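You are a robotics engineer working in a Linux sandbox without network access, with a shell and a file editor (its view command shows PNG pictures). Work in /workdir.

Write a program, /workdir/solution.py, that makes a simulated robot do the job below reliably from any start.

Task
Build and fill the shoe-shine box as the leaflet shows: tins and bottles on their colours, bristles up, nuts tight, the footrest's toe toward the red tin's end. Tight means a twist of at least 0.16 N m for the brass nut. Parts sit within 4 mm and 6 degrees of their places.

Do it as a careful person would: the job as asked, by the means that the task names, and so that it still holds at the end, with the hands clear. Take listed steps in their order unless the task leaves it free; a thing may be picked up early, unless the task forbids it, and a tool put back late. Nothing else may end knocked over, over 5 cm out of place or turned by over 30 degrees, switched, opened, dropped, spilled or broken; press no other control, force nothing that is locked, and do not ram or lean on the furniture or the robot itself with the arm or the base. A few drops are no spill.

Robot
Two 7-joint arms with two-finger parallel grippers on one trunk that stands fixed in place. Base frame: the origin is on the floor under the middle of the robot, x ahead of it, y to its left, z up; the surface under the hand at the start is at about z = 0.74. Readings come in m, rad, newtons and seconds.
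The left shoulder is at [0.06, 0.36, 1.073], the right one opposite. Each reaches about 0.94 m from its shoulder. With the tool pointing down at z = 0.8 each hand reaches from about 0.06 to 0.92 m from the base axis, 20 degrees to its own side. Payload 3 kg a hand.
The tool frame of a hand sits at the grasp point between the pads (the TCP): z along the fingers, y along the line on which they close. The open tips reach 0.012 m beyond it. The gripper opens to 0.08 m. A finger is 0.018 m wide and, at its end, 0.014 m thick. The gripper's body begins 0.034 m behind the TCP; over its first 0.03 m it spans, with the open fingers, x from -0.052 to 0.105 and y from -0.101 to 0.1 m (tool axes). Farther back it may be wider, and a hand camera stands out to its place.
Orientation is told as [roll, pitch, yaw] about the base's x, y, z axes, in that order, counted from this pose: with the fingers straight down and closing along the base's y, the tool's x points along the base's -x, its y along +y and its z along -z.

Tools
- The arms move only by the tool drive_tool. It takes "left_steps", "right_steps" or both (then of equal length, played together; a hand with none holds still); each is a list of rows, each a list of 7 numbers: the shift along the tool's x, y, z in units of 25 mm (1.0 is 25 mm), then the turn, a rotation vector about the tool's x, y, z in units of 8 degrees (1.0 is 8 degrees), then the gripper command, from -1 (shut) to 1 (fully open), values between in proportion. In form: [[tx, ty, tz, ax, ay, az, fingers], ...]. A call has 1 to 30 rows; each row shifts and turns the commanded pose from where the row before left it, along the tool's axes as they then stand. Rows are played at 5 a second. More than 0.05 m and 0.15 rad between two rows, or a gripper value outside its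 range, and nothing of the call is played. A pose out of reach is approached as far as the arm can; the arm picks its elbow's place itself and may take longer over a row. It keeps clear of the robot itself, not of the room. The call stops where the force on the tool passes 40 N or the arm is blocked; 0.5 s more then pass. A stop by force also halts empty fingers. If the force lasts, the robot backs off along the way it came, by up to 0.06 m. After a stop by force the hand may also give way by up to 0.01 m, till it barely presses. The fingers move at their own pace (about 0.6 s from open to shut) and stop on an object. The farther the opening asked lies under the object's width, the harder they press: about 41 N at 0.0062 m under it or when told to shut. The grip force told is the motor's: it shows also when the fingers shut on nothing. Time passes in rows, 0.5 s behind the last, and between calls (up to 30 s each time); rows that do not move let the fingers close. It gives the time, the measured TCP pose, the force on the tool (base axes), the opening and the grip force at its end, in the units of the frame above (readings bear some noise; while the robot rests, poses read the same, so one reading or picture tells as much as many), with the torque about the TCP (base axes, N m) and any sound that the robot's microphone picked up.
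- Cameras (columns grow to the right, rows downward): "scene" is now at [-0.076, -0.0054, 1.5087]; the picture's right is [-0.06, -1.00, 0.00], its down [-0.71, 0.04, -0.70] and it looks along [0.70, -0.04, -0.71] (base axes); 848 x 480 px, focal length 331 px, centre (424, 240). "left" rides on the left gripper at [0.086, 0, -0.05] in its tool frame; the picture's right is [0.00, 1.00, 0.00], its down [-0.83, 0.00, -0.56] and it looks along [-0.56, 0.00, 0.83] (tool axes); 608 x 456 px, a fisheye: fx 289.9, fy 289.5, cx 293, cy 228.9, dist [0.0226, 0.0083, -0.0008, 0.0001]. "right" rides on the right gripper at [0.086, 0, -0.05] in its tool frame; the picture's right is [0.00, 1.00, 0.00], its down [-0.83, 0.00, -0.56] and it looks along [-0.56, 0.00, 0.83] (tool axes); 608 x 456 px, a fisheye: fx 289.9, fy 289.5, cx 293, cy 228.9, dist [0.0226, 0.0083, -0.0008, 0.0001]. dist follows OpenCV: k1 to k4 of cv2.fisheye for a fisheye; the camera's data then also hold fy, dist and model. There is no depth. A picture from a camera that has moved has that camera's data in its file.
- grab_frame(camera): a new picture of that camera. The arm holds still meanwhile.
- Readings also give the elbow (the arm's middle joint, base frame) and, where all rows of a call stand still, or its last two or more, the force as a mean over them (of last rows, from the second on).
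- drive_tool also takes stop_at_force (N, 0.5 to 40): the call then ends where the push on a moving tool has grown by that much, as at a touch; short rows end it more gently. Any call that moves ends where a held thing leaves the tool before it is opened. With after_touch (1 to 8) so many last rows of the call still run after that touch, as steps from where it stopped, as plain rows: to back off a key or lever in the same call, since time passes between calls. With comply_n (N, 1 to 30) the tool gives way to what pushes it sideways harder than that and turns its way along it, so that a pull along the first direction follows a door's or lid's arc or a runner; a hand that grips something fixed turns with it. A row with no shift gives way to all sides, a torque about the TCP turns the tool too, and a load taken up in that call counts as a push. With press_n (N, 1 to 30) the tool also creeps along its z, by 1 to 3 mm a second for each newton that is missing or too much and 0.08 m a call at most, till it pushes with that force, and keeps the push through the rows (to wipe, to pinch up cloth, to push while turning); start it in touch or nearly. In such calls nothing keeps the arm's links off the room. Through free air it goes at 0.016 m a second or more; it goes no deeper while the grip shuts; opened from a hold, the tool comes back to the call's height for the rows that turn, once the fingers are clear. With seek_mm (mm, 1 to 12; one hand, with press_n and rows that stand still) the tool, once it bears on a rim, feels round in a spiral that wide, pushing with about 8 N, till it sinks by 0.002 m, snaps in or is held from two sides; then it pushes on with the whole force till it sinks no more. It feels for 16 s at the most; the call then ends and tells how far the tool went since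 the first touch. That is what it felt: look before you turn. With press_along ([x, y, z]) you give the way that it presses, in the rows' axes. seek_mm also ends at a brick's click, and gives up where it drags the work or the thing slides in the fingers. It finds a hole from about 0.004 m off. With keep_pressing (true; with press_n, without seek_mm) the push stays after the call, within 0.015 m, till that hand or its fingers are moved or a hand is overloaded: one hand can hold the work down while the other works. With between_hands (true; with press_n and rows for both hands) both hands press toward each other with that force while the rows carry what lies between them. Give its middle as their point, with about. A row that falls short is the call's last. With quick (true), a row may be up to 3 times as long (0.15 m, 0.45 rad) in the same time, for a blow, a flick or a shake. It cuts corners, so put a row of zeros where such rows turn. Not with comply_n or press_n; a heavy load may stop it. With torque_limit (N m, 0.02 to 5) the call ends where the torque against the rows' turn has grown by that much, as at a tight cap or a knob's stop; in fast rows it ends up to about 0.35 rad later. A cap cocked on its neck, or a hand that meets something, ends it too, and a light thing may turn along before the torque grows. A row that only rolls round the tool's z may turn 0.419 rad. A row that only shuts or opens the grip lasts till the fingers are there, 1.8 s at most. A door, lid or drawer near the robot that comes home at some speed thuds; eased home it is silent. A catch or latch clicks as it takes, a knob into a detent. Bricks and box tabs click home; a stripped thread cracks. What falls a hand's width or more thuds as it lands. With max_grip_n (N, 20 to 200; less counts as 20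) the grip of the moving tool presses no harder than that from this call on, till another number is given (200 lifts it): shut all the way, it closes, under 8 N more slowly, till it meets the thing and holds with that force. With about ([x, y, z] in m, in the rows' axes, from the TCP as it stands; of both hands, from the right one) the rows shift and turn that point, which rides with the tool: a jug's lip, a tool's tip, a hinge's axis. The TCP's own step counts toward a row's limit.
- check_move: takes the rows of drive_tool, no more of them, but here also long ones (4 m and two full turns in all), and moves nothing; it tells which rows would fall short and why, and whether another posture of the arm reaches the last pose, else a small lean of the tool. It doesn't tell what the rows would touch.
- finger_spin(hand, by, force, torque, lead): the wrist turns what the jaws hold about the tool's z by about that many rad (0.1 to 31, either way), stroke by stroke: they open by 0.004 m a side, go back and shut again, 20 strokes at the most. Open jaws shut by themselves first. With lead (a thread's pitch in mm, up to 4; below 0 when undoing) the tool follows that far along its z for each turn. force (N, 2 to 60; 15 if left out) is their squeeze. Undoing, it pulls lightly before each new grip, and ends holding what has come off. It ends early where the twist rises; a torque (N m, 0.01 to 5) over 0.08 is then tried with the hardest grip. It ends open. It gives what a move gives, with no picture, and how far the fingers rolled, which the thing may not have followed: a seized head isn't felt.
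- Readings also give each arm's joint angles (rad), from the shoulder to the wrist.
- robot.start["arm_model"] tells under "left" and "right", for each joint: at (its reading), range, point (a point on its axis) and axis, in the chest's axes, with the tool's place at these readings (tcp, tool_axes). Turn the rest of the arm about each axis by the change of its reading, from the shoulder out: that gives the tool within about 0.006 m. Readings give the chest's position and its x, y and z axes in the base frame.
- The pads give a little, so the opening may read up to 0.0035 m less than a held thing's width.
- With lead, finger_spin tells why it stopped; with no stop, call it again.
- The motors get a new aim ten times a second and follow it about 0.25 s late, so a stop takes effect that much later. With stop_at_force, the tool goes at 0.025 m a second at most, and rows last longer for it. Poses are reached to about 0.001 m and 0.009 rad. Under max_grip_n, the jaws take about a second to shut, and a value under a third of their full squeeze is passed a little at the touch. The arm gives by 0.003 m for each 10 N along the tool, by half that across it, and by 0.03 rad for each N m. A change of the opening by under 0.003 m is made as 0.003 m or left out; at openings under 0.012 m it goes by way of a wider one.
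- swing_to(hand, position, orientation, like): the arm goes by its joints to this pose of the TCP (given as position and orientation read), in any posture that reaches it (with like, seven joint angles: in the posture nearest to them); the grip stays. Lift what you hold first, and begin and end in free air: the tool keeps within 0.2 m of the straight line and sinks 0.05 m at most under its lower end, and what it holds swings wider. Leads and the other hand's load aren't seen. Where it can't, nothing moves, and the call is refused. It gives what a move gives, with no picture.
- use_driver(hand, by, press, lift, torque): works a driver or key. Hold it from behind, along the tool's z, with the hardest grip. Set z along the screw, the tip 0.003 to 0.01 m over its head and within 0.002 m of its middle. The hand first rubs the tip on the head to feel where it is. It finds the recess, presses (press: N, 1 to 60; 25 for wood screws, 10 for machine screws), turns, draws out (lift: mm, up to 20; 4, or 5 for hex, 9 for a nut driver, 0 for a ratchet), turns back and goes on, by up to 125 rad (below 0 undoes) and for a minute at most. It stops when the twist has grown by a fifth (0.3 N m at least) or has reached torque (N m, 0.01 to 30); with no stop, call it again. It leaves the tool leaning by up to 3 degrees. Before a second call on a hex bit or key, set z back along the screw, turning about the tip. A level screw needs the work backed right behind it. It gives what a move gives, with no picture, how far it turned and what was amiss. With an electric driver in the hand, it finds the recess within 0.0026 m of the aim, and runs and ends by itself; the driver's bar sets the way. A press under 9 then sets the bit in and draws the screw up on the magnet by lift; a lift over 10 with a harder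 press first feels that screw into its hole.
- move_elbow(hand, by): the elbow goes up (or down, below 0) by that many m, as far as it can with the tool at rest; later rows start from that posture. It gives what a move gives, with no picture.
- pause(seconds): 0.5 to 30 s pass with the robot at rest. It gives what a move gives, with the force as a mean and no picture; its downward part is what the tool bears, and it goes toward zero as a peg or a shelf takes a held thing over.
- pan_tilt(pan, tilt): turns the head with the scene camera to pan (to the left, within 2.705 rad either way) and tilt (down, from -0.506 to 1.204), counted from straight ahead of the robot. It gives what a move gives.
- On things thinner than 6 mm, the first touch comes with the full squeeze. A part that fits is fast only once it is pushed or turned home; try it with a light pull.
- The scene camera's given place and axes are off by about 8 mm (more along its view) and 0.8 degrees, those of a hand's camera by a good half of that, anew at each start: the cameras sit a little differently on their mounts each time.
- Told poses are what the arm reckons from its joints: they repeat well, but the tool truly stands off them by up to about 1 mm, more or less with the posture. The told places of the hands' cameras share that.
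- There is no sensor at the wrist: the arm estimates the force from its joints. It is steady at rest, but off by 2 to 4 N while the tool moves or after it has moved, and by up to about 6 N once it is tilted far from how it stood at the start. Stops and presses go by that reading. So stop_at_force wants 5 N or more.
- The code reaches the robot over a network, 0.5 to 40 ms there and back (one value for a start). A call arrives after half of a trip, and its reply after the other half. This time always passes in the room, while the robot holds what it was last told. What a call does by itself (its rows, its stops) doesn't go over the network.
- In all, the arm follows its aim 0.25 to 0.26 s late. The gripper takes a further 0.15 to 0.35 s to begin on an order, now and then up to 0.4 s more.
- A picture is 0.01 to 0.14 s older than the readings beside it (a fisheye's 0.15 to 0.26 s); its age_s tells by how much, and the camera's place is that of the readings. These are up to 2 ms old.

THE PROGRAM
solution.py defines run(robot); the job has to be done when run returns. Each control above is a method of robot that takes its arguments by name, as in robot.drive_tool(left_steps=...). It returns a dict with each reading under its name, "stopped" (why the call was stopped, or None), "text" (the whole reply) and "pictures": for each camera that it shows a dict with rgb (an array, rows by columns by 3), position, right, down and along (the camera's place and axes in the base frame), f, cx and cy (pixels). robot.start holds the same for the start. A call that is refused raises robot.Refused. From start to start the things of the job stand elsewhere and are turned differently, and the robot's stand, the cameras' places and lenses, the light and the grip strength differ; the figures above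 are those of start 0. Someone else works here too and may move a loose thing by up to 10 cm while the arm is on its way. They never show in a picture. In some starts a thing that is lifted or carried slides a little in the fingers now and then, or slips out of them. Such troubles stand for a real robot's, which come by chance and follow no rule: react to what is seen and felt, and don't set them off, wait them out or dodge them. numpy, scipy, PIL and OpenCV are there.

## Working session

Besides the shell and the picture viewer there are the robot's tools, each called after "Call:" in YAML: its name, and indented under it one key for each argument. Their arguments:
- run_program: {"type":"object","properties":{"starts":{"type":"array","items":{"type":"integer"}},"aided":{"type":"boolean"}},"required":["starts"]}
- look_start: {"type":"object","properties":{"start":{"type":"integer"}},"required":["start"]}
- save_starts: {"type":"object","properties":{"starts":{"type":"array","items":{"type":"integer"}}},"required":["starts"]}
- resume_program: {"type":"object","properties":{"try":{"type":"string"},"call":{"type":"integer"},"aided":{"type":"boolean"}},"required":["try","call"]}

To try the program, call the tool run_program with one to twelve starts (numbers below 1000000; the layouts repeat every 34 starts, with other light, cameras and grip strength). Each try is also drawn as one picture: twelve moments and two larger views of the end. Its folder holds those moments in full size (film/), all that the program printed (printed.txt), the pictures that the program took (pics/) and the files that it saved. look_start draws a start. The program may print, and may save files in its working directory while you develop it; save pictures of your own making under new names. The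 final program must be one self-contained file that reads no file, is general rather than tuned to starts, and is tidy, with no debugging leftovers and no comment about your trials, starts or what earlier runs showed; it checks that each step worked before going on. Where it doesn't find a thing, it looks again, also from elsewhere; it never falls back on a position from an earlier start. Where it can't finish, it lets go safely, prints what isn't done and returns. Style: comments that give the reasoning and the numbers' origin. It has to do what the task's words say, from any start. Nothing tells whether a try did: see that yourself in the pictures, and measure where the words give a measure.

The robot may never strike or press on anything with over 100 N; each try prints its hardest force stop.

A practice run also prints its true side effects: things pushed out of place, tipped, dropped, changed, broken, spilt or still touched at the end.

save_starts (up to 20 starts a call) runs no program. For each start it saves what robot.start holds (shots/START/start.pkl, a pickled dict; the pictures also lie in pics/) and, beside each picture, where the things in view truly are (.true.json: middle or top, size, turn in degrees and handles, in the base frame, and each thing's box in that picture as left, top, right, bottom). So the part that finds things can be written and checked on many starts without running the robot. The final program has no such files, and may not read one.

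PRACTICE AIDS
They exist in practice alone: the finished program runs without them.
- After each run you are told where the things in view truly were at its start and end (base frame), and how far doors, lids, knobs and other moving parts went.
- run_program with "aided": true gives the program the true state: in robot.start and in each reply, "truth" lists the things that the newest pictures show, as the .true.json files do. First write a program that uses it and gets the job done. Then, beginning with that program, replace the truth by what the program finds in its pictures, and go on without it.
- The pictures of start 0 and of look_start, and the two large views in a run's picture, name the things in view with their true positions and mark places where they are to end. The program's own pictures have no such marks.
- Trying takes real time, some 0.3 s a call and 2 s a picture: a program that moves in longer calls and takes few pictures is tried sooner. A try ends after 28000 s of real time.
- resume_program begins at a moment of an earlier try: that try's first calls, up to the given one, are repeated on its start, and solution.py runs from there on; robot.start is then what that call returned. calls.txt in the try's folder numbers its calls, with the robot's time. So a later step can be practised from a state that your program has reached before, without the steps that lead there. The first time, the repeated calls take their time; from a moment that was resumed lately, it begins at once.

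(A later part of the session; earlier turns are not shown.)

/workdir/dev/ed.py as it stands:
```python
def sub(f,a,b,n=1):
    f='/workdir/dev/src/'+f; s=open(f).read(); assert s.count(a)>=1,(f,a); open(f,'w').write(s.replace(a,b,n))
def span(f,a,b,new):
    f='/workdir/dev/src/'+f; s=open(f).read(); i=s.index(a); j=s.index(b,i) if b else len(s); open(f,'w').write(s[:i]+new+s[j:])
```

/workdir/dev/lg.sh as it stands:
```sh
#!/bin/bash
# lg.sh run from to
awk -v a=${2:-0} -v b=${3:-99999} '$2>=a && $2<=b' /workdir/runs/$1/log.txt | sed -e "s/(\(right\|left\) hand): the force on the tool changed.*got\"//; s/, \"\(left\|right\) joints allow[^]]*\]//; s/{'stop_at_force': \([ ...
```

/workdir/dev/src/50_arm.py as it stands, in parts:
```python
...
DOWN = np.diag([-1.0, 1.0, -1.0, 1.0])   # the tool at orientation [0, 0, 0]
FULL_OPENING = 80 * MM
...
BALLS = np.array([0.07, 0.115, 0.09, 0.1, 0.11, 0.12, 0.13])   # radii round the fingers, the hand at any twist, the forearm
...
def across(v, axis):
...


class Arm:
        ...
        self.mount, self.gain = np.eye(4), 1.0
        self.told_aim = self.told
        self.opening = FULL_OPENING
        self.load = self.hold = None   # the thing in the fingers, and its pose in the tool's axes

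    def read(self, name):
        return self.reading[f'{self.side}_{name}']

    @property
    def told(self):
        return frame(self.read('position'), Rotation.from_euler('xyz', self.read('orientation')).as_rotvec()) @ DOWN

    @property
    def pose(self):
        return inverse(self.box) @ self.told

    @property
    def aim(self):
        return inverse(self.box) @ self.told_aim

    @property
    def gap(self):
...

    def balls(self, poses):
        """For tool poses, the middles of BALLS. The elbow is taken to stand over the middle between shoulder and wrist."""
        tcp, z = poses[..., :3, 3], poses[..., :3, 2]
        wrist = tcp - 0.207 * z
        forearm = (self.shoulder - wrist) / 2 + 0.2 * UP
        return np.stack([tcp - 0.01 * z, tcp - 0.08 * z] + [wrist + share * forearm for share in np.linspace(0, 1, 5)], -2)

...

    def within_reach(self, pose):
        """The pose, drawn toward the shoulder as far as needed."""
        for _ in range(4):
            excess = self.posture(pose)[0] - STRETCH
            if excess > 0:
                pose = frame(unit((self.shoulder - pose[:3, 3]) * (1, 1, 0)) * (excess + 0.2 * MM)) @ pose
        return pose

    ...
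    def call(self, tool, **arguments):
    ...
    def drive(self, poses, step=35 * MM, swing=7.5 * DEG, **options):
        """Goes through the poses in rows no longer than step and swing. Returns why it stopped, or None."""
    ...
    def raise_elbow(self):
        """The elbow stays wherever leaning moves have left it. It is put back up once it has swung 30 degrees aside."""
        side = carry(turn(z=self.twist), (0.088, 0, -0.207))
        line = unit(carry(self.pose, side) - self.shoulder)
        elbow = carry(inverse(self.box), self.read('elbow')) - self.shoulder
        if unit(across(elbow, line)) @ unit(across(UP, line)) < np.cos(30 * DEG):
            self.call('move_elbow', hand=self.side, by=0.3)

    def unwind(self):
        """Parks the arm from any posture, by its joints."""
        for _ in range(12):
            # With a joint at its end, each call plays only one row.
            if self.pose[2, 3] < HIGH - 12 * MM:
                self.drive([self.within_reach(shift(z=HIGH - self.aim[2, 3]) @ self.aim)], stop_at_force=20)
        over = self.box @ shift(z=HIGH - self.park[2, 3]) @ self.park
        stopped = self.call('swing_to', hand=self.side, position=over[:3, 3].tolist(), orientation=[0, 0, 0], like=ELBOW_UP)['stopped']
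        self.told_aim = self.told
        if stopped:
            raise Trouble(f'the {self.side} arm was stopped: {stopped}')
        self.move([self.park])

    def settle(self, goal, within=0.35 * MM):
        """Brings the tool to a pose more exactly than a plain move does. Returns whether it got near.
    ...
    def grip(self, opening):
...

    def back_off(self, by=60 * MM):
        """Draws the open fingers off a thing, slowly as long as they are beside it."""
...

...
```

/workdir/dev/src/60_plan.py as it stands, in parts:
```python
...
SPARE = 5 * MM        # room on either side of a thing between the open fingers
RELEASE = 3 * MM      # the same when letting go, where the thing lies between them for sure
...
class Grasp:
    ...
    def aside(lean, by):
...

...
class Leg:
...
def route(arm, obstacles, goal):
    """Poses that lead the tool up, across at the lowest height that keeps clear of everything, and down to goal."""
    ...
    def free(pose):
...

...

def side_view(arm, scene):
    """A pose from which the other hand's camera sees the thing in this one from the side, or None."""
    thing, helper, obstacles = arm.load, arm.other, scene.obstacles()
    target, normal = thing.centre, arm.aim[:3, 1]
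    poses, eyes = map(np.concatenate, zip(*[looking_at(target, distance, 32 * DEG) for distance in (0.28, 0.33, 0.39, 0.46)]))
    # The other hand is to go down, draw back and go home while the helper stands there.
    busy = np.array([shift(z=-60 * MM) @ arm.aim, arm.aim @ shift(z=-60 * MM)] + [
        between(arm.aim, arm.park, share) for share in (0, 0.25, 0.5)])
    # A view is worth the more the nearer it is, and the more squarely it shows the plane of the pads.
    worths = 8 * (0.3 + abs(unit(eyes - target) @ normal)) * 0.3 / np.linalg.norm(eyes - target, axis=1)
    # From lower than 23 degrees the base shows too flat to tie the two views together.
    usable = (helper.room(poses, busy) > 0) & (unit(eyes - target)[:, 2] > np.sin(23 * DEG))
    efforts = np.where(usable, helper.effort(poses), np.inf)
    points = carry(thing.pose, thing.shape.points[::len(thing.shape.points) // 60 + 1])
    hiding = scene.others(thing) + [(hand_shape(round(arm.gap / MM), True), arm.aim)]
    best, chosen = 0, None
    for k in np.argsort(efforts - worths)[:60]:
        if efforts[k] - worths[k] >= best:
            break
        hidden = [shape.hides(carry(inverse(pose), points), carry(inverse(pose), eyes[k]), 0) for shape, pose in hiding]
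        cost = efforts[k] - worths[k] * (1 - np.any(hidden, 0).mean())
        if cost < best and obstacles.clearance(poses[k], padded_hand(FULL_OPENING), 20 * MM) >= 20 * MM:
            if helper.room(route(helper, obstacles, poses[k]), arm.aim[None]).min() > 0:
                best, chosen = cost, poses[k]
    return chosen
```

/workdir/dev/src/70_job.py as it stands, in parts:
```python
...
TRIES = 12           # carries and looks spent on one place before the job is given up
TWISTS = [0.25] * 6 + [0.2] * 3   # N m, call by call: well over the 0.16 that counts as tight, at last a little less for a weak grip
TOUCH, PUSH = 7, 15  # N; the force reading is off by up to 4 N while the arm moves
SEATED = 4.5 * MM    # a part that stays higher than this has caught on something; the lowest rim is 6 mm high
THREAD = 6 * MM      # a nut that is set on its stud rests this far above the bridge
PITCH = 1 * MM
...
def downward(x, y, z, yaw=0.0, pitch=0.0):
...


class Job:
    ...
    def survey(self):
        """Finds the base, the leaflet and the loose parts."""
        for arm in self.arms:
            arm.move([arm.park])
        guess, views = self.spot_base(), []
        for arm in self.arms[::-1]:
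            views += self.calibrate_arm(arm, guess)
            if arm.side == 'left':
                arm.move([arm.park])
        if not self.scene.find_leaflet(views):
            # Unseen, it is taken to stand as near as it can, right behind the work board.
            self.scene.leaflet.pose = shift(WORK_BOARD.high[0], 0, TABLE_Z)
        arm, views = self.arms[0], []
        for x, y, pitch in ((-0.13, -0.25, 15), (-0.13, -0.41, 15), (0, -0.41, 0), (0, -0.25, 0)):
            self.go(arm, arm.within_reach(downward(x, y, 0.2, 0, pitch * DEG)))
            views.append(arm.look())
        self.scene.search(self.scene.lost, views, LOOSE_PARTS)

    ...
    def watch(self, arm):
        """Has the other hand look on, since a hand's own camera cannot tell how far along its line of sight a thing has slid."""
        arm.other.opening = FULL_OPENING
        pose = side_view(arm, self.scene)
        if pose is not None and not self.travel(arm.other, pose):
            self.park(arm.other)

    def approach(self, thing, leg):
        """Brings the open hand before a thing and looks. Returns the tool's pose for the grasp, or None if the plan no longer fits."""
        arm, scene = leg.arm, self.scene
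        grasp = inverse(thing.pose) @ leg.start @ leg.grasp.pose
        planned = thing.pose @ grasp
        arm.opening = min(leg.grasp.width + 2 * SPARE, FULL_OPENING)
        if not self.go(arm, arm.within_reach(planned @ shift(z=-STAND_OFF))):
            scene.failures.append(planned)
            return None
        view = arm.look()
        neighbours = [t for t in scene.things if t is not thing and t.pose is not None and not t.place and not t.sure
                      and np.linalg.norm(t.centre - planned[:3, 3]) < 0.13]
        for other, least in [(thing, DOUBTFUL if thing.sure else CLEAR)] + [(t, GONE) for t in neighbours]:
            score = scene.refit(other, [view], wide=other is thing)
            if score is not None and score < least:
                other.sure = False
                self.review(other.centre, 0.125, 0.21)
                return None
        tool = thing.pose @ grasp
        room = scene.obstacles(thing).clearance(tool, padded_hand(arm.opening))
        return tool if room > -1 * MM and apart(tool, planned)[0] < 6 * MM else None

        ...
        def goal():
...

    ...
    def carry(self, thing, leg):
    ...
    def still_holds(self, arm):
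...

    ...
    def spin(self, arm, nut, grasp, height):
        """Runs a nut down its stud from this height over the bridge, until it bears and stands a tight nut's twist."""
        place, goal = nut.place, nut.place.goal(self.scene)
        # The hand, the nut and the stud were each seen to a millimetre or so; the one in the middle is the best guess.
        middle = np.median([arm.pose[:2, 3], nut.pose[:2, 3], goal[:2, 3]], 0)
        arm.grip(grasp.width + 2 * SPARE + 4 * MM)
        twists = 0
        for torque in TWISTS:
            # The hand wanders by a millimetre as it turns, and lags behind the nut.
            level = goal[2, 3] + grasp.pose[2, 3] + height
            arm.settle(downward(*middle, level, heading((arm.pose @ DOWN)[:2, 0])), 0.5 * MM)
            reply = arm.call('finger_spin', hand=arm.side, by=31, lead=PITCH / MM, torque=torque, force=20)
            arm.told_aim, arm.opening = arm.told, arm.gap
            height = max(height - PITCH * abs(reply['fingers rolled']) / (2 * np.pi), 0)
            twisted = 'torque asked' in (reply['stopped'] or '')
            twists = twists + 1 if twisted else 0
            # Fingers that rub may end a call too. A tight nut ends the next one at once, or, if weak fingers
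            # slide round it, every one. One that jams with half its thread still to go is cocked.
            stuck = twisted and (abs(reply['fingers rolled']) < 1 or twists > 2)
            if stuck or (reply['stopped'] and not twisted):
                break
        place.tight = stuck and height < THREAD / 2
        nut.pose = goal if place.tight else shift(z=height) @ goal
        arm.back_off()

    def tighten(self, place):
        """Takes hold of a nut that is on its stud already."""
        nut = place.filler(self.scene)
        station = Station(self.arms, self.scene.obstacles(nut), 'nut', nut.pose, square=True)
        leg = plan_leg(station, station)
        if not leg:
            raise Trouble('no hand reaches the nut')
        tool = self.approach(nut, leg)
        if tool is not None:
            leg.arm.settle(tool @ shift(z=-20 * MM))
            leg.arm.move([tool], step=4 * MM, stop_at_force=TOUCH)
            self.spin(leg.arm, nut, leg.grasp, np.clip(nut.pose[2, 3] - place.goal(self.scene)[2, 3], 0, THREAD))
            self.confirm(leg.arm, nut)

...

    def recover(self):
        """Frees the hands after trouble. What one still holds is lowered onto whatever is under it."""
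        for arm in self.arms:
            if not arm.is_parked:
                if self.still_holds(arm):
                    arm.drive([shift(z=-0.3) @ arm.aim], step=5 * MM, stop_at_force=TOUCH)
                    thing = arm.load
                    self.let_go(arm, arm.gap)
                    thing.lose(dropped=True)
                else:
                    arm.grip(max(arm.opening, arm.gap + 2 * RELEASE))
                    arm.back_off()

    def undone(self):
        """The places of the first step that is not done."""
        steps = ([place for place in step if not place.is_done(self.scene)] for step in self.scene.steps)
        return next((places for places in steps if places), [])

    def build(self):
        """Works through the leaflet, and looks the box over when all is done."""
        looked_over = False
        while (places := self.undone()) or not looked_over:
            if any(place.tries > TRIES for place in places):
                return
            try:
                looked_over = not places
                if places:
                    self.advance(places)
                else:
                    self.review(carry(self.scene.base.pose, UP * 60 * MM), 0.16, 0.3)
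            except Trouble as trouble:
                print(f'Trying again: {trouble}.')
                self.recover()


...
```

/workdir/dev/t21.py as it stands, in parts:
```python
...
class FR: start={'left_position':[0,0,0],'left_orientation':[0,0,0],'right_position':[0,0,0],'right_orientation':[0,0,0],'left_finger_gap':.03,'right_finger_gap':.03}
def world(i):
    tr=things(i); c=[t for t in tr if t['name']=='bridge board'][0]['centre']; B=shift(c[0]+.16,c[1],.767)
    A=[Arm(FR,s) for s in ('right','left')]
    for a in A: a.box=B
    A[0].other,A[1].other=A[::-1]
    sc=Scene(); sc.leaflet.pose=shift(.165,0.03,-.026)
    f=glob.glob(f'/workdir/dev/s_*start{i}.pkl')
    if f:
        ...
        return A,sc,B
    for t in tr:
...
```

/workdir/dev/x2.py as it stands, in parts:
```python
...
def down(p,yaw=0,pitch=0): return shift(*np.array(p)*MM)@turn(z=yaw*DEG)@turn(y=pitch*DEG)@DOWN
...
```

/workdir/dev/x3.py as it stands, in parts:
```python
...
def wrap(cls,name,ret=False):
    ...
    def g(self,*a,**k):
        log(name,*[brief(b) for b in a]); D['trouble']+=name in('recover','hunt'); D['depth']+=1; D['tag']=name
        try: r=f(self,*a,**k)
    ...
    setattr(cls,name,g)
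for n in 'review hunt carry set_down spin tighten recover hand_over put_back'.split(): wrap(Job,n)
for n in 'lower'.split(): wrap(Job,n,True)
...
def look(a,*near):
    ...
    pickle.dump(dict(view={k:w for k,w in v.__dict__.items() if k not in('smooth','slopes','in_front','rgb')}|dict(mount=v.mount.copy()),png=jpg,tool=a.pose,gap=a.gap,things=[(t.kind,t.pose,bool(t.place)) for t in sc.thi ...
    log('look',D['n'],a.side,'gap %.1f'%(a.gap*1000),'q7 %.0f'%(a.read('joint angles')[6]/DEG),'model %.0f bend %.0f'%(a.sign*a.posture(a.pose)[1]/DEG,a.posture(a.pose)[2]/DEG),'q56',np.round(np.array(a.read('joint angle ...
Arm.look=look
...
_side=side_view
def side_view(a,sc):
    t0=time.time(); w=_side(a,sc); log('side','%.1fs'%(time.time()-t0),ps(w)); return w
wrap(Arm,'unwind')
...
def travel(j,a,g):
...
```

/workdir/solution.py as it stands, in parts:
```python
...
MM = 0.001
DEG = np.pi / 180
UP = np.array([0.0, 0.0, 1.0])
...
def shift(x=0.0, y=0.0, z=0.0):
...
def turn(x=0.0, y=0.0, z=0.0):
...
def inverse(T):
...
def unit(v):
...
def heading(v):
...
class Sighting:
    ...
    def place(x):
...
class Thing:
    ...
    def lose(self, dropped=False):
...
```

```bash
cd /workdir/dev; export OMP_NUM_THREADS=1 OPENBLAS_NUM_THREADS=1; cat > /tmp/e5.py <<'EOF'
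import sys; sys.path.insert(0,'/workdir/dev')
from ed import *
J='70_job.py'; A='50_arm.py'; P='60_plan.py'
sub(A,"""    @property
    def park(self):""","""    @property
    def elbow(self):
        return carry(inverse(self.box), self.read('elbow'))

    @property
    def park(self):""")
sub(A,"elbow = carry(inverse(self.box), self.read('elbow')) - self.shoulder\n        if unit(across(elbow, line))","if unit(across(self.elbow - self.shoulder, line))")
span(A,"    def balls(self","    def within_reach(",'''    def balls(self, poses, aside=0.0):
        """For tool poses, the middles of BALLS. The elbow is taken to stand over the middle between shoulder and wrist, or that far aside."""
        tcp, z = poses[..., :3, 3], poses[..., :3, 2]
        wrist = tcp - 0.207 * z
        forearm = (self.shoulder - wrist) / 2 + 0.2 * UP + aside
        return np.stack([tcp - 0.01 * z, tcp - 0.08 * z] + [wrist + share * forearm for share in np.linspace(0, 1, 5)], -2)

    def room(self, poses, other_poses):
        """For each tool pose, the least distance to the other arm at any of its poses, with its elbow as far aside as now."""
        other = self.other
        theirs = other.balls(other_poses, other.elbow - other.balls(other.pose)[-1])
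        gaps = np.linalg.norm(self.balls(poses)[:, None, :, None] - theirs[:, None], axis=-1)
        return (gaps - BALLS - BALLS[:, None]).min((1, 2, 3))

''')
sub(A,"""    def unwind(self):""",'''    def twist_to(self, twist):
        """Turns the hand about its own axis, the way round that the last joint has room for."""
        for _ in range(3):
            change = twist - self.twist
            if abs(change) > 10 * DEG:
                self.drive([self.aim @ turn(z=-change * share) for share in (1 / 3, 2 / 3, 1)])

    def unwind(self):''')
sub(P,"def side_view(arm, scene):","def side_view(arm, scene, margin):")
sub(P,"usable = (helper.room(poses, busy) > 0)","usable = (helper.room(poses, busy) > margin)")
sub(P,"if helper.room(route(helper, obstacles, poses[k]), arm.aim[None]).min() > 0:","if helper.room(route(helper, obstacles, poses[k])[2:], arm.aim[None]).min() > 0:")
span(J,"        arm.other.opening = FULL_OPENING\n        pose = side_view","    def approach(",'''        helper = arm.other
        helper.opening = FULL_OPENING
        for margin in (5 * MM, 60 * MM):
            pose = side_view(arm, self.scene, margin)
            # Where the robot itself finds the arms too near, the working one would be blocked.
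            if pose is not None and self.travel(helper, pose) and 'other arm' not in helper.reading['text']:
                return
        self.park(helper)

''')
span(J,"TWISTS = ","TOUCH, PUSH","""# N m, call by call; the third as a rule seats the nut. All are over the 0.16 that counts as tight. A weak grip slides at about 0.23.
TWISTS = (0.25, 0.25, 0.25, 0.22, 0.22, 0.2, 0.2, 0.19, 0.19)
""")
span(J,"        arm.grip(grasp.width + 2 * SPARE + 4 * MM)\n","    def tighten(",'''        twist, twists = arm.twist, 0

        def stand_ready():
            # The strokes leave the hand at any twist, a millimetre aside, and lagging behind the nut.
            arm.grip(grasp.width + 3 * SPARE)
            arm.twist_to(twist)
            arm.settle(downward(*middle, goal[2, 3] + grasp.pose[2, 3] + height, heading((arm.pose @ DOWN)[:2, 0])), 0.5 * MM)

        stand_ready()
        for torque in TWISTS:
            reply = arm.call('finger_spin', hand=arm.side, by=min(2 * np.pi * height / PITCH + 4, 31),
                             lead=PITCH / MM, torque=torque, force=20)
            arm.told_aim, rolled = arm.told, abs(reply['fingers rolled'])
            height = max(height - PITCH * rolled / (2 * np.pi), 0)
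            twists = twists + 1 if 'torque asked' in (reply['stopped'] or '') else 0
            stand_ready()
            # Fingers that rub may end a call too, so it takes two in a row: the second one
            # at once or, as weak fingers slide round a tight nut, with the whole thread run down.
            stuck = twists > 1 and (rolled < 1 or height == 0)
            if stuck or (reply['stopped'] and not twists):
                break
        # A nut that jams with half its thread still to go is cocked.
        place.tight = stuck and height < THREAD / 2
        nut.pose = goal if place.tight else shift(z=height) @ goal
        arm.back_off()

''')
span(J,"    def recover(self):","    def undone(",'''    def free(self, arm):
        """Draws a hand back after trouble. What it still holds is lowered onto whatever is under it."""
        if self.still_holds(arm):
            thing = arm.load
            arm.drive([shift(z=-0.3) @ arm.aim], step=5 * MM, stop_at_force=TOUCH)
            arm.load = None
            thing.lose(dropped=True)
        arm.grip(max(arm.opening, arm.gap + 2 * RELEASE, 12.5 * MM))
        if arm.drive([arm.aim @ shift(z=-60 * MM)], step=8 * MM, stop_at_force=PUSH):
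            arm.unwind()

''')
sub(J,"""                self.recover()
""","""                for arm in self.arms:
                    if not arm.is_parked:
                        self.free(arm)
""")
EOF
python3 /tmp/e5.py
sed -i "s/tighten recover hand_over/tighten free hand_over/; s/name in('recover','hunt')/name in('free','hunt')/; s/^def side_view(a,sc):/def side_view(a,sc,m):/; s/w=_side(a,sc)/w=_side(a,sc,m)/" x3.py
sed -i "s/'miss %.1f %.1f'%/'elb',(a.elbow-a.balls(a.pose)[-1])*1000\/\/1,'miss %.1f %.1f'%/" x3.py
python3 - <<'EOF'
s=open('/workdir/dev/t21.py').read()
if 'Arm.elbow' not in s: open('/workdir/dev/t21.py','w').write(s.replace("def world(i):","Arm.elbow=property(lambda a:a.balls(a.pose)[-1])\ndef world(i):"))
EOF
./build.sh x3.py; python3 -m pyflakes /workdir/solution.py 2>&1 | head; timeout 200 python3 t21.py 1 | cut -c1-200
```

```text
2477 /workdir/solution.py
python3.13: No module named pyflakes
1 [ 0.655 -0.04 ] 5s max 1 
```

Call:
run_program:
  starts: [95,41,64]
  aided: true

```text
start 95: the program ran to its end; ended at 1760 s after 765 calls; force stops 0; side effects: none; picture: runs/021_start95/film.png
truly, at the start (base frame, m): side board middle [0.64, 0.21, 0.773], turned -90.0 degrees; end board middle [0.76, 0.165, 0.821], turned -90.0 degrees; side board middle [0.69, 0.21, 0.773], turned -90.0 degrees; end board middle [0.845, 0.265, 0.821], turned -90.0 degrees; pale divider middle [0.59, 0.21, 0.768], turned -90.0 degrees; small black polish tin middle [0.542, -0.345, 0.76], turned -87.0 degrees; small brown polish tin middle [0.665, -0.393, 0.763], turned -90.0 degrees; small red polish tin middle [0.674, -0.514, 0.763], turned -127.0 degrees; white lotion bottle middle [0.938, -0.362, 0.754], turned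 -91.0 degrees; blue lotion bottle middle [0.827, -0.391, 0.791], turned 144.0 degrees; round dauber middle [0.559, -0.447, 0.781], turned -8.0 degrees; buffing brush middle [0.84, -0.465, 0.768], turned -90.0 degrees; bridge board middle [0.595, -0.09, 0.769], turned -90.0 degrees; cast footrest middle [0.755, -0.431, 0.778], turned -90.0 degrees; brass nut middle [0.613, -0.331, 0.76], turned -64.0 degrees; brass nut middle [0.8, -0.311, 0.76], turned -165.0 degrees
truly, at the end (base frame, m): side board middle [0.832, -0.091, 0.788], turned -90.0 degrees; end board middle [0.755, -0.217, 0.836], turned 0.0 degrees; side board middle [0.679, -0.089, 0.788], turned -90.0 degrees; end board middle [0.755, 0.038, 0.836], turned 0.0 degrees; pale divider middle [0.755, -0.09, 0.783], turned -90.0 degrees; small black polish tin middle [0.719, -0.016, 0.778], turned 108.0 degrees; small brown polish tin middle [0.718, -0.088, 0.778], turned -72.0 degrees; small red polish tin middle [0.718, -0.162, 0.778], turned -98.0 degrees; white lotion bottle middle [0.797, -0.002, 0.806], turned -74.0 degrees; blue lotion bottle middle [0.796, -0.048, 0.806], turned 162.0 degrees; round dauber middle [0.797, -0.09, 0.796], turned -53.0 degrees; buffing brush middle [0.792, -0.156, 0.783], turned -90.0 degrees; bridge board middle [0.755, -0.09, 0.884], turned -90.0 degrees; cast footrest middle [0.755, -0.092, 0.902], turned -90.0 degrees; brass nut middle [0.755, 0.038, 0.899], turned -162.0 degrees; brass nut middle [0.755, -0.217, 0.899], turned 133.0 degrees
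Trying again: the white bottle did not come up with the hand.
The box is built and filled.

start 41: the program ran to its end; ended at 793 s after 364 calls; force stops 0; side effects: none; picture: runs/021_start41/film.png
truly, at the start (base frame, m): side board middle [0.54, 0.21, 0.773], turned -90.0 degrees; end board middle [0.66, 0.165, 0.821], turned -90.0 degrees; side board middle [0.59, 0.21, 0.773], turned -90.0 degrees; end board middle [0.745, 0.265, 0.821], turned -90.0 degrees; pale divider middle [0.49, 0.21, 0.768], turned -90.0 degrees; small black polish tin middle [0.565, -0.305, 0.763], turned -90.0 degrees; small brown polish tin middle [0.565, -0.393, 0.763], turned -90.0 degrees; small red polish tin middle [0.565, -0.481, 0.763], turned -90.0 degrees; white lotion bottle middle [0.638, -0.292, 0.791], turned -138.0 degrees; blue lotion bottle middle [0.732, -0.314, 0.791], turned -4.0 degrees; round dauber middle [0.851, -0.421, 0.75], turned 89.0 degrees; buffing brush middle [0.717, -0.479, 0.768], turned -67.0 degrees; bridge board middle [0.495, -0.09, 0.769], turned -90.0 degrees; cast footrest middle [0.62, -0.401, 0.769], turned -94.0 degrees; brass nut middle [0.51, -0.406, 0.76], turned 92.0 degrees; brass nut middle [0.486, -0.51, 0.76], turned 127.0 degrees
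truly, at the end (base frame, m): side board middle [0.54, 0.21, 0.773], turned -90.0 degrees; end board middle [0.66, 0.165, 0.821], turned -90.0 degrees; side board middle [0.59, 0.21, 0.773], turned -90.0 degrees; end board middle [0.745, 0.265, 0.821], turned -90.0 degrees; pale divider middle [0.515, 0.183, 0.755], turned -90.0 degrees; small black polish tin middle [0.618, -0.016, 0.778], turned -156.0 degrees; small brown polish tin middle [0.619, -0.089, 0.778], turned -34.0 degrees; small red polish tin middle [0.618, -0.162, 0.778], turned -44.0 degrees; white lotion bottle middle [0.696, 0.0, 0.806], turned -87.0 degrees; blue lotion bottle middle [0.695, -0.047, 0.806], turned 21.0 degrees; round dauber middle [0.697, -0.09, 0.796], turned -149.0 degrees; buffing brush middle [0.692, -0.156, 0.783], turned -90.0 degrees; bridge board middle [0.495, -0.09, 0.769], turned -90.0 degrees; cast footrest middle [0.62, -0.401, 0.769], turned -94.0 degrees; brass nut middle [0.51, -0.406, 0.76], turned 92.0 degrees; brass nut middle [0.486, -0.51, 0.76], turned 127.0 degrees
Trying again: the right arm was stopped: it fell short of its aim.
Trying again: the right arm was stopped: stopped in row 7 (right hand): the held thing left the tool; the commanded pose is now the measured one.
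Trying again: the divider did not come up with the hand.
Not done: divider, side board, side board, end board, end board, bridge, nut, nut, footrest.

start 64: the program ran to its end; ended at 1891 s after 798 calls; force stops 0; side effects: none; picture: runs/021_start64/film.png
truly, at the start (base frame, m): side board middle [0.54, 0.26, 0.773], turned -90.0 degrees; end board middle [0.66, 0.215, 0.821], turned -90.0 degrees; side board middle [0.59, 0.26, 0.773], turned -90.0 degrees; end board middle [0.745, 0.315, 0.821], turned -90.0 degrees; pale divider middle [0.49, 0.26, 0.768], turned -90.0 degrees; small black polish tin middle [0.51, -0.232, 0.763], turned -57.0 degrees; small brown polish tin middle [0.565, -0.343, 0.763], turned -90.0 degrees; small red polish tin middle [0.565, -0.431, 0.763], turned -90.0 degrees; white lotion bottle middle [0.632, -0.53, 0.754], turned 180.0 degrees; blue lotion bottle middle [0.746, -0.352, 0.791], turned 6.0 degrees; round dauber middle [0.847, -0.267, 0.75], turned 118.0 degrees; buffing brush middle [0.739, -0.456, 0.768], turned 142.0 degrees; bridge board middle [0.495, -0.04, 0.769], turned -90.0 degrees; cast footrest middle [0.655, -0.381, 0.778], turned -90.0 degrees; brass nut middle [0.5, -0.349, 0.76], turned 156.0 degrees; brass nut middle [0.499, -0.302, 0.76], turned 107.0 degrees
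truly, at the end (base frame, m): side board middle [0.731, -0.04, 0.788], turned -90.0 degrees; end board middle [0.654, -0.168, 0.836], turned 180.0 degrees; side board middle [0.579, -0.041, 0.788], turned -90.0 degrees; end board middle [0.654, 0.088, 0.836], turned 0.0 degrees; pale divider middle [0.655, -0.04, 0.783], turned -90.0 degrees; small black polish tin middle [0.619, 0.034, 0.778], turned -15.0 degrees; small brown polish tin middle [0.618, -0.039, 0.778], turned -60.0 degrees; small red polish tin middle [0.618, -0.112, 0.778], turned -63.0 degrees; white lotion bottle middle [0.696, 0.048, 0.806], turned 41.0 degrees; blue lotion bottle middle [0.696, 0.003, 0.806], turned 31.0 degrees; round dauber middle [0.696, -0.041, 0.796], turned -63.0 degrees; buffing brush middle [0.692, -0.106, 0.783], turned -90.0 degrees; bridge board middle [0.653, -0.04, 0.884], turned -90.0 degrees; cast footrest middle [0.653, -0.042, 0.902], turned -90.0 degrees; brass nut middle [0.654, 0.088, 0.899], turned -104.0 degrees; brass nut middle [0.654, -0.168, 0.899], turned 18.0 degrees
Trying again: the fingers met something on their way to the white bottle.
Trying again: the fingers met something on their way to the white bottle.
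The box is built and filled.
```

```bash
cd /workdir/dev; W=230 ./lg.sh 021_start41 560 | grep -v " base \| side [0-9]" | cut -c1-230 | head -90; grep -h "fell short" -B8 /workdir/runs/021_start41/log.txt | cut -c1-300 | head -24
```

```text
 278 565.7 set_down right [41. 88.4 -0.1] t0.2 y98.8 P:white bottle
 282 577.2 look 59 right gap 26.9 q7 -63 model -70 bend 51 q56 [-12. 51.] elb [-50. -65. -40.] miss 1.2 0.3
 284 578.5 look 60 left gap 79.9 q7 -45 model -36 bend 15 q56 [46. 24.] elb [-149. 33. 66.] miss 1.4 0.3
 284 578.5 hold white bottle 2 0.46 [-0.4 0.7 1.2] [0.2 0. 0. ] before err[0.9 -2. -0.5] after err[0.1 -1.8 -1.6] T1 Y-87.0
 284 578.5 lower right [40.5 88.1 -0.1] t0.2 y98.8 0.0070 False
 286 583.4 * drive_tool F7 row 8 } [-0.6, 0.7, -0.6] 0.0269
 286 583.4 -> 0.0004
 291 587.8 look 61 right gap 33.8 q7 -64 model -70 bend 55 q56 [-12. 56.] elb [-58. -69. -44.] miss 0.6 0.0
 293 589.1 look 62 left gap 79.9 q7 -45 model -35 bend 15 q56 [46. 24.] elb [-149. 33. 66.] miss 1.4 0.3
 293 589.1 refit white bottle P 0.68 d[-0.3 0.2 0.2] a0.3 err[-0.3 -1.3 -1.3] T0 Y-87.0
 293 589.1 carry divider right c1.6 g[-30. 0. 33.] l10 place
 297 600.9 look 63 right gap 15.8 q7 -27 model -34 bend 60 q56 [-17. 62.] elb [-20. -82. -34.] miss 1.1 0.5
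 297 600.9 refit divider 0.69 d[-1. 0.3 0.1] a0.5 err[-1. 0.3 -0.4] T0 Y-90.0
 297 600.9 refit side board 0.75 d[-1.3 -0.2 0.2] a0.2 err[-1.3 -0.2 0.2] T0 Y-90.0
 297 600.9 refit side board 0.76 d[-1.3 -0.2 0.3] a0.2 err[-1.3 -0.2 0.3] T0 Y-90.0
 301 608.0 set_down right [-0.2 0.1 -0.4] t0.2 y90.0 P:divider
 302 610.0 * drive_tool {} {'stopped': 'stopped in row 7 (right hand): the held thing left the tool'} [1.5, 1.2, 0.3] 0.0
 302 610.0 TROUBLE set_down the right arm was stopped: stopped in row 7 (right hand): the held thing left the tool
 303 611.5 TROUBLE carry the right arm was stopped: stopped in row 7 (right hand): the held thing left the tool
 303 611.5 free right
 306 617.2 hunt divider 0.2700
 306 617.2 review [-140.1 251.7 0. ] 0.1450 0.2700
 309 622.6 look 64 right gap 79.9 q7 -78 model -87 bend 53 q56 [-30. 61.] elb [-23. -122. -18.] miss 0.7 0.2
 312 628.8 look 65 right gap 79.9 q7 39 model 34 bend 40 q56 [-21. 43.] elb [-55. -111. 20.] miss 0.6 0.1
 315 634.9 look 66 right gap 79.9 q7 -96 model -104 bend 40 q56 [14. 49.] elb [-53. -114. 2.] miss 0.7 0.3
 315 634.9 refit side board 0.76 d[0.7 0. 0.1] a0.2 err[-0.6 -0.1 0.2] T0 Y-90.0
 315 634.9 refit side board 0.73 d[0.9 0. -0.2] a0.2 err[-0.5 -0.1 0.1] T0 Y-90.0
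 315 634.9 found divider [-152.8 276.5 -13.7] t0.3 y89.8 0.76 err[0.1 -0.5 -0.2] T0 Y-90.0
 315 634.9 search took 7 leaflet [183.4 57. -21. ] t0.2 y8.1
 315 634.9 carry divider right c1.8 g[-45. 0. 33.] l-0 place
 318 648.5 look 67 right gap 15.4 q7 -34 model -41 bend 43 q56 [-11. 43.] elb [-27. -79. 10.] miss 0.5 0.4
 318 648.5 refit divider 0.63 d[-0.5 -0.1 0. ] a0.1 err[-0.4 -0.6 -0.2] T0 Y-90.0
 318 648.5 refit side board 0.67 d[-0.2 -0.1 0.3] a0.2 err[-0.8 -0.3 0.5] T0 Y-90.0
 318 648.5 refit side board 0.67 d[-0.7 -0.1 0. ] a0.1 err[-1.2 -0.3 0.1] T0 Y-90.0
 322 655.8 * drive_tool {'stop_at_force': 15} {'stopped': 'stopped in row 6 (right hand): the held thing left the tool'} [-0.2, 1.7, -0.4] 0.0
 322 655.8 TROUBLE carry the divider did not come up with the hand
 322 655.8 free right
 325 661.5 hunt divider 0.2700
 325 661.5 review [-154. 276.3 0. ] 0.1450 0.2700
 328 667.9 look 68 right gap 79.9 q7 -103 model -114 bend 42 q56 [-32. 49.] elb [-17. -130. 1.] miss 0.8 0.3
 331 674.9 look 69 right gap 79.9 q7 34 model 30 bend 33 q56 [-14. 34.] elb [-58. -109. 27.] miss 0.8 0.1
 334 680.8 look 70 right gap 79.9 q7 -93 model -102 bend 39 q56 [14. 47.] elb [-47. -114. 1.] miss 0.3 0.6
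 334 680.8 refit side board 0.79 d[-0.1 0.1 -0.4] a0.7 err[-0.9 -0.2 0.1] T0 Y-90.0
 334 680.8 refit side board 0.73 d[0.6 -0. 0. ] a0.3 err[-0.6 -0.3 0.2] T0 Y-90.0
 334 680.8 found divider [-155.8 272.7 -11. ] t88.0 y89.8 0.45 err[-0.3 -0.4 0.5] T90 Y-90.0
 334 680.8 search took 6 leaflet [183.4 57. -21. ] t0.2 y8.1
 334 680.8 review [-140.3 272.6 -10.5] 0.1250 0.2100
 337 700.5 look 71 right gap 79.9 q7 -100 model -113 bend 35 q56 [-37. 43.] elb [-2. -110. 11.] miss 0.8 0.2
 340 707.5 look 72 right gap 79.9 q7 30 model 28 bend 30 q56 [-11. 30.] elb [-52. -77. 17.] miss 1.2 0.3
 343 714.3 look 73 right gap 79.9 q7 -112 model -132 bend 34 q56 [-3. 41.] elb [0. -141. -21.] miss 0.8 0.2
 343 714.3 refit divider 0.49 d[-0.1 0.2 -0.2] a1.0 err[-0.4 -0.2 0.3] T90 Y-90.0
 343 714.3 refit side board 0.81 d[-0. -0.3 0. ] a0.4 err[-0.9 -0.4 0.2] T0 Y-90.0
 343 714.3 refit side board 0.76 d[-0. 0. 0.2] a0.2 err[-0.6 -0.3 0.4] T0 Y-90.0
 343 714.3 found divider [-155.9 272.9 -10.9] t89.0 y89.8 0.39 err[-0.4 -0.2 0.3] T90 Y-90.0
 343 714.3 search took 5 leaflet [183.4 57. -21. ] t0.2 y8.1
 343 714.3 review [-140.4 272.8 -10.7] 0.1250 0.2100
 344 729.0 elbow right
 347 733.4 look 74 right gap 79.9 q7 -106 model -113 bend 35 q56 [-27. 39.] elb [-27. -92. 17.] miss 0.7 0.2
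 350 740.4 look 75 right gap 79.9 q7 20 model 28 bend 29 q56 [4. 30.] elb [-83. -52. 15.] miss 1.3 0.2
 353 746.9 look 76 right gap 79.9 q7 -107 model -111 bend 58 q56 [3. 61.] elb [-43. -87. -40.] miss 1.1 0.2
 353 746.9 refit divider 0.50 d[-0. 0.4 -0.1] a0.3 err[-0.4 0.2 0.2] T90 Y-90.0
 353 746.9 refit side board 0.85 d[-0.1 0.1 -0.1] a0.1 err[-1. -0.3 0.1] T0 Y-90.0
 353 746.9 refit side board 0.76 d[0.1 -0. -0.3] a0.4 err[-0.6 -0.3 0.1] T0 Y-90.0
 353 746.9 found divider [-155.9 273.2 -11.1] t88.8 y89.9 0.38 err[-0.4 0.2 0.2] T90 Y-90.0
 353 746.9 search took 5 leaflet [183.4 57. -21. ] t0.2 y8.1
 353 746.9 review [-140.4 273.2 -10.8] 0.1250 0.2100
 356 764.6 look 77 right gap 79.9 q7 -105 model -113 bend 35 q56 [-27. 40.] elb [-26. -94. 16.] miss 1.1 0.3
 359 771.6 look 78 right gap 79.9 q7 21 model 27 bend 30 q56 [3. 30.] elb [-80. -53. 14.] miss 1.8 0.5
 362 778.2 look 79 right gap 79.9 q7 -106 model -111 bend 58 q56 [2. 61.] elb [-41. -88. -40.] miss 1.0 0.2
 362 778.2 refit divider 0.50 d[0.1 -0.4 0.1] a0.1 err[-0.4 -0.2 0.3] T90 Y-90.0
 362 778.2 refit side board 0.83 d[0.1 -0.1 0. ] a0.1 err[-0.9 -0.4 0.1] T0 Y-90.0
 362 778.2 refit side board 0.75 d[0.1 0. 0. ] a0.1 err[-0.4 -0.3 0.1] T0 Y-90.0
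 362 778.2 found divider [-124.9 272.7 -10.3] t91.2 y-90.2 0.38 err[-0.4 -0.2 0.3] T90 Y-90.0
 362 778.2 search took 5 leaflet [183.4 57. -21. ] t0.2 y8.1
 364 792.7 END [('red tin', 2), ('dauber', 4), ('blue bottle', 2), ('divider', 13)] ['divider', 'side board', 'side board', 'end board', 'end board', 'bridge', 'nut', 'nut', 'footrest']
 245  497.4   set_down right [40.7 41.5 -0. ] t0.1 y74.6 P:blue bottle
 246  502.5    side 0.2s [-88.5 176.4 224.9] t150.0 y153.7
 249  508.8    look 53 right gap 21.1 q7 -45 model -48 bend 48 q56 [-7. 48.] elb [-61. -50. -19.] miss 2.1 0.3
 249  508.8    base [-0.3  0.4 -0.7] [ 2.  -1.   0.3]
 251  510.1    look 54 left gap 79.9 q7 -39 model -29 bend 14 q56 [43. 22.] elb [-139.   42.   60.] miss 1.4 0.3
 251  510.1    base [ 0.7 -0.4 -0.4] [-0.7 -0.   1.1]
 251  510.1    hold blue bottle 2 0.30 [ 0.2  0.5 -0.6] [-0.2 -0.2  0. ] before err[ 0.1 -1.3 24.4]  after err[-0.5 -1.3 25. ] T0 Y22.0
 251  510.1    lower right [40.7 42.4 -0.5] t0.2 y74.6 0.0070 False
 252  512.7     TROUBLE lower the right arm was stopped: it fell short of its aim
 252  512.7    TROUBLE set_down the right arm was stopped: it fell short of its aim
 253  514.2   put_back blue bottle right c0.0 g[ 0.  0. 47.] l-0 place [  76.8 -223.8  -13.9] t0.2 y48.8
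 254  515.1    TROUBLE put_back the right arm was stopped: it fell short of its aim
 254  515.1   TROUBLE carry the right arm was stopped: it fell short of its aim
```

View /workdir/runs/021_start41/film.png

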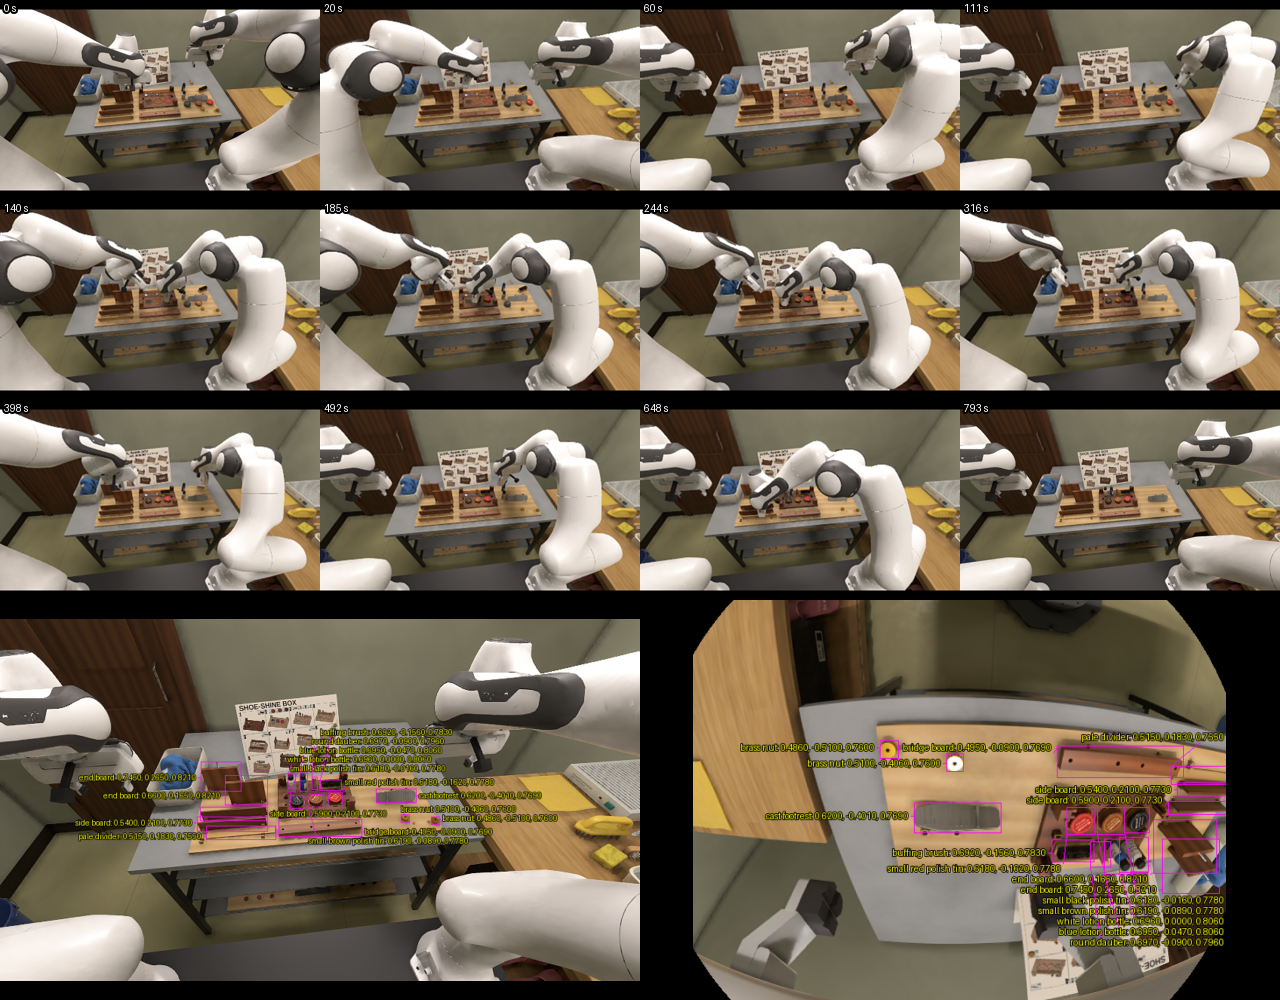

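```bash
cd /workdir/dev; for r in 021_start95 021_start64; do echo == $r; W=200 ./lg.sh $r | grep -v " base \| side [0-9]\| look " | grep -B7 -A5 "TROUBLE carry" | grep -v "refit [^w]"; W=150 ./lg.sh $r | grep "finger_spin"; done; for r in 021_start95 021_start64 021_start41; do W=200 ./lg.sh $r | grep " hold " | awk '{s=$0; sub(/.*before err\[/,"",s); split(s,a,"]"); n=split(a[1],b," "); if (b[3]>2.6||b[3]<-2.6) print}'; done
```

```text
== 021_start95
 318 658.8 lower right [-85. -340. -14.] t0.0 y75.0 0.0160 False
 324 669.4 -> -0.0011
 331 675.4 refit white bottle 0.72 d[-0.4 -1.4 0. ] a0.1 err[-1.2 -0.2 -0.6] T0 Y-5.0
 331 675.4 carry white bottle right c0.9 g[0. 0. 73.5] l-15 place
 336 689.4 refit white bottle 0.74 d[-0.9 -0.8 0. ] a0.3 err[-2.1 -1. -0.5] T0 Y-5.0
 341 697.8 * drive_tool {'stop_at_force': 15} {'stopped': 'stopped in row 6 (right hand): the held thing left the tool'} [-0.8, 0.6, 0.1] 0.0
 341 697.8 TROUBLE carry the white bottle did not come up with the hand
 341 697.8 free right
 344 703.5 hunt white bottle 0.2200
 344 703.5 review [-86.8 -341.9 0. ] 0.1450 0.2200
 604 1226.8 * finger_spin {'stopped': None, 'fingers rolled': 17.104, 'strokes': 6} [-1.3, 1.6, 0.1] 0.0414
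 609 1297.3 * finger_spin {'stopped': None, 'fingers rolled': 17.279, 'strokes': 7} [-1.8, 2.1, 0.6] 0.0403
 616 1335.1 * finger_spin {'stopped': 'TWIST', 'fingers rolled': 4.119, 'strokes': 4} [-1.4, 2.1, -0.3] 0.0418
 620 1351.2 * finger_spin {'stopped': 'TWIST', 'fingers rolled': 0.192, 'strokes': 2} [-1.4, 0.6, -0.2] 0.042
 680 1519.7 * finger_spin {'stopped': None, 'fingers rolled': 17.628, 'strokes': 7} [2.2, 0.7, -2.0] 0.0416
 684 1588.8 * finger_spin {'stopped': None, 'fingers rolled': 17.453, 'strokes': 7} [2.4, 0.5, -1.4] 0.0395
 689 1622.8 * finger_spin {'stopped': 'TWIST', 'fingers rolled': 3.054, 'strokes': 4} [1.7, -0.8, -3.4] 0.0409
 694 1640.8 * finger_spin {'stopped': 'TWIST', 'fingers rolled': 0.035, 'strokes': 2} [1.5, 0.3, -0.7] 0.0405
== 021_start64
 317 704.7 -> 0.0014
 324 710.3 review [-24.6 -489.5 -12. ] 0.0700 0.1900
 335 738.3 refit white bottle 0.76 d[-0.8 -0.3 -0.1] a0.5 err[-2.4 0.3 -0.1] T90 Y180.0
 335 738.3 carry white bottle right c4.3 g[-4. 0. 73.5] l-40 place
 338 746.6 refit white bottle 0.70 d[-0.1 0. 1.5] a2.4 err[-2.4 0.3 1.4] T90 Y180.0
 342 753.4 * drive_tool F8 row 9 } [1.3, -0.6, -0.2] 0.032
 342 753.4 TROUBLE carry the fingers met something on their way to the white bottle
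 342 753.4 free right
 345 759.1 hunt white bottle 0.2700
 345 759.1 review [-25.4 -489.7 -0. ] 0.1450 0.2700
 356 782.8 found white bottle [-25.6 -451.4 -11.4] t90.8 y-0.1 0.72 err[-2.7 0.3 0.1] T90 Y180.0
 356 782.8 search took 2 leaflet [159.5 37.4 -21.5] t0.2 y1.4
 356 782.8 review [-25.7 -489.7 -11.9] 0.0700 0.1900
 366 805.3 refit white bottle 0.77 d[0.3 -0.2 -0.2] a0.6 err[-2.4 0.1 -0.1] T90 Y180.0
 366 805.3 carry white bottle right c6.9 g[-4. 0. 73.5] l-40 place
 369 813.9 refit white bottle 0.69 d[0. -0.2 1.6] a2.7 err[-2.4 -0.2 1.5] T90 Y180.0
 372 819.4 * drive_tool F8 row 9 } [1.5, -1.5, 0.1] 0.032
 372 819.4 TROUBLE carry the fingers met something on their way to the white bottle
 372 819.4 free right
 375 825.1 hunt white bottle 0.2700
 375 825.1 review [-25.4 -490.2 -0. ] 0.1450 0.2700
 386 848.8 found white bottle [-25.7 -451.3 -11.4] t90.8 y-0.0 0.73 err[-2.7 0.3 0.1] T90 Y180.0
 386 848.8 search took 2 leaflet [159.5 37.4 -21.5] t0.2 y1.4
 675 1430.1 * finger_spin {'stopped': None, 'fingers rolled': 17.453, 'strokes': 7} [0.6, -0.5, -1.4] 0.0416
 682 1503.9 * finger_spin {'stopped': None, 'fingers rolled': 17.104, 'strokes': 6} [0.5, 0.8, -0.4] 0.0396
 689 1541.2 * finger_spin {'stopped': 'TWIST', 'fingers rolled': 3.334, 'strokes': 4} [0.8, -1.2, -1.1] 0.0408
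 694 1559.5 * finger_spin {'stopped': 'TWIST', 'fingers rolled': 0.314, 'strokes': 2} [-0.3, -1.0, -0.5] 0.0416
 730 1686.1 * finger_spin {'stopped': None, 'fingers rolled': 19.024, 'strokes': 7} [-0.2, -1.7, -2.0] 0.0404
 736 1772.1 * finger_spin {'stopped': 'TWIST', 'fingers rolled': 18.658, 'strokes': 8} [-0.8, -2.0, -1.9] 0.0408
 743 1796.0 * finger_spin {'stopped': 'TWIST', 'fingers rolled': 0.017, 'strokes': 2} [0.4, 0.0, -2.0] 0.0398
 318 658.8 hold white bottle 2 0.53 [-3.7 0.1 2.3] [-0.2 0.5 0.3] before err[-1.8 -3.8 -3.4] after err[-1.1 0.1 -2.5] T2 Y-5.0
 251 510.1 hold blue bottle 2 0.30 [0.2 0.5 -0.6] [-0.2 -0.2 0. ] before err[0.1 -1.3 24.4] after err[-0.5 -1.3 25. ] T0 Y22.0
```

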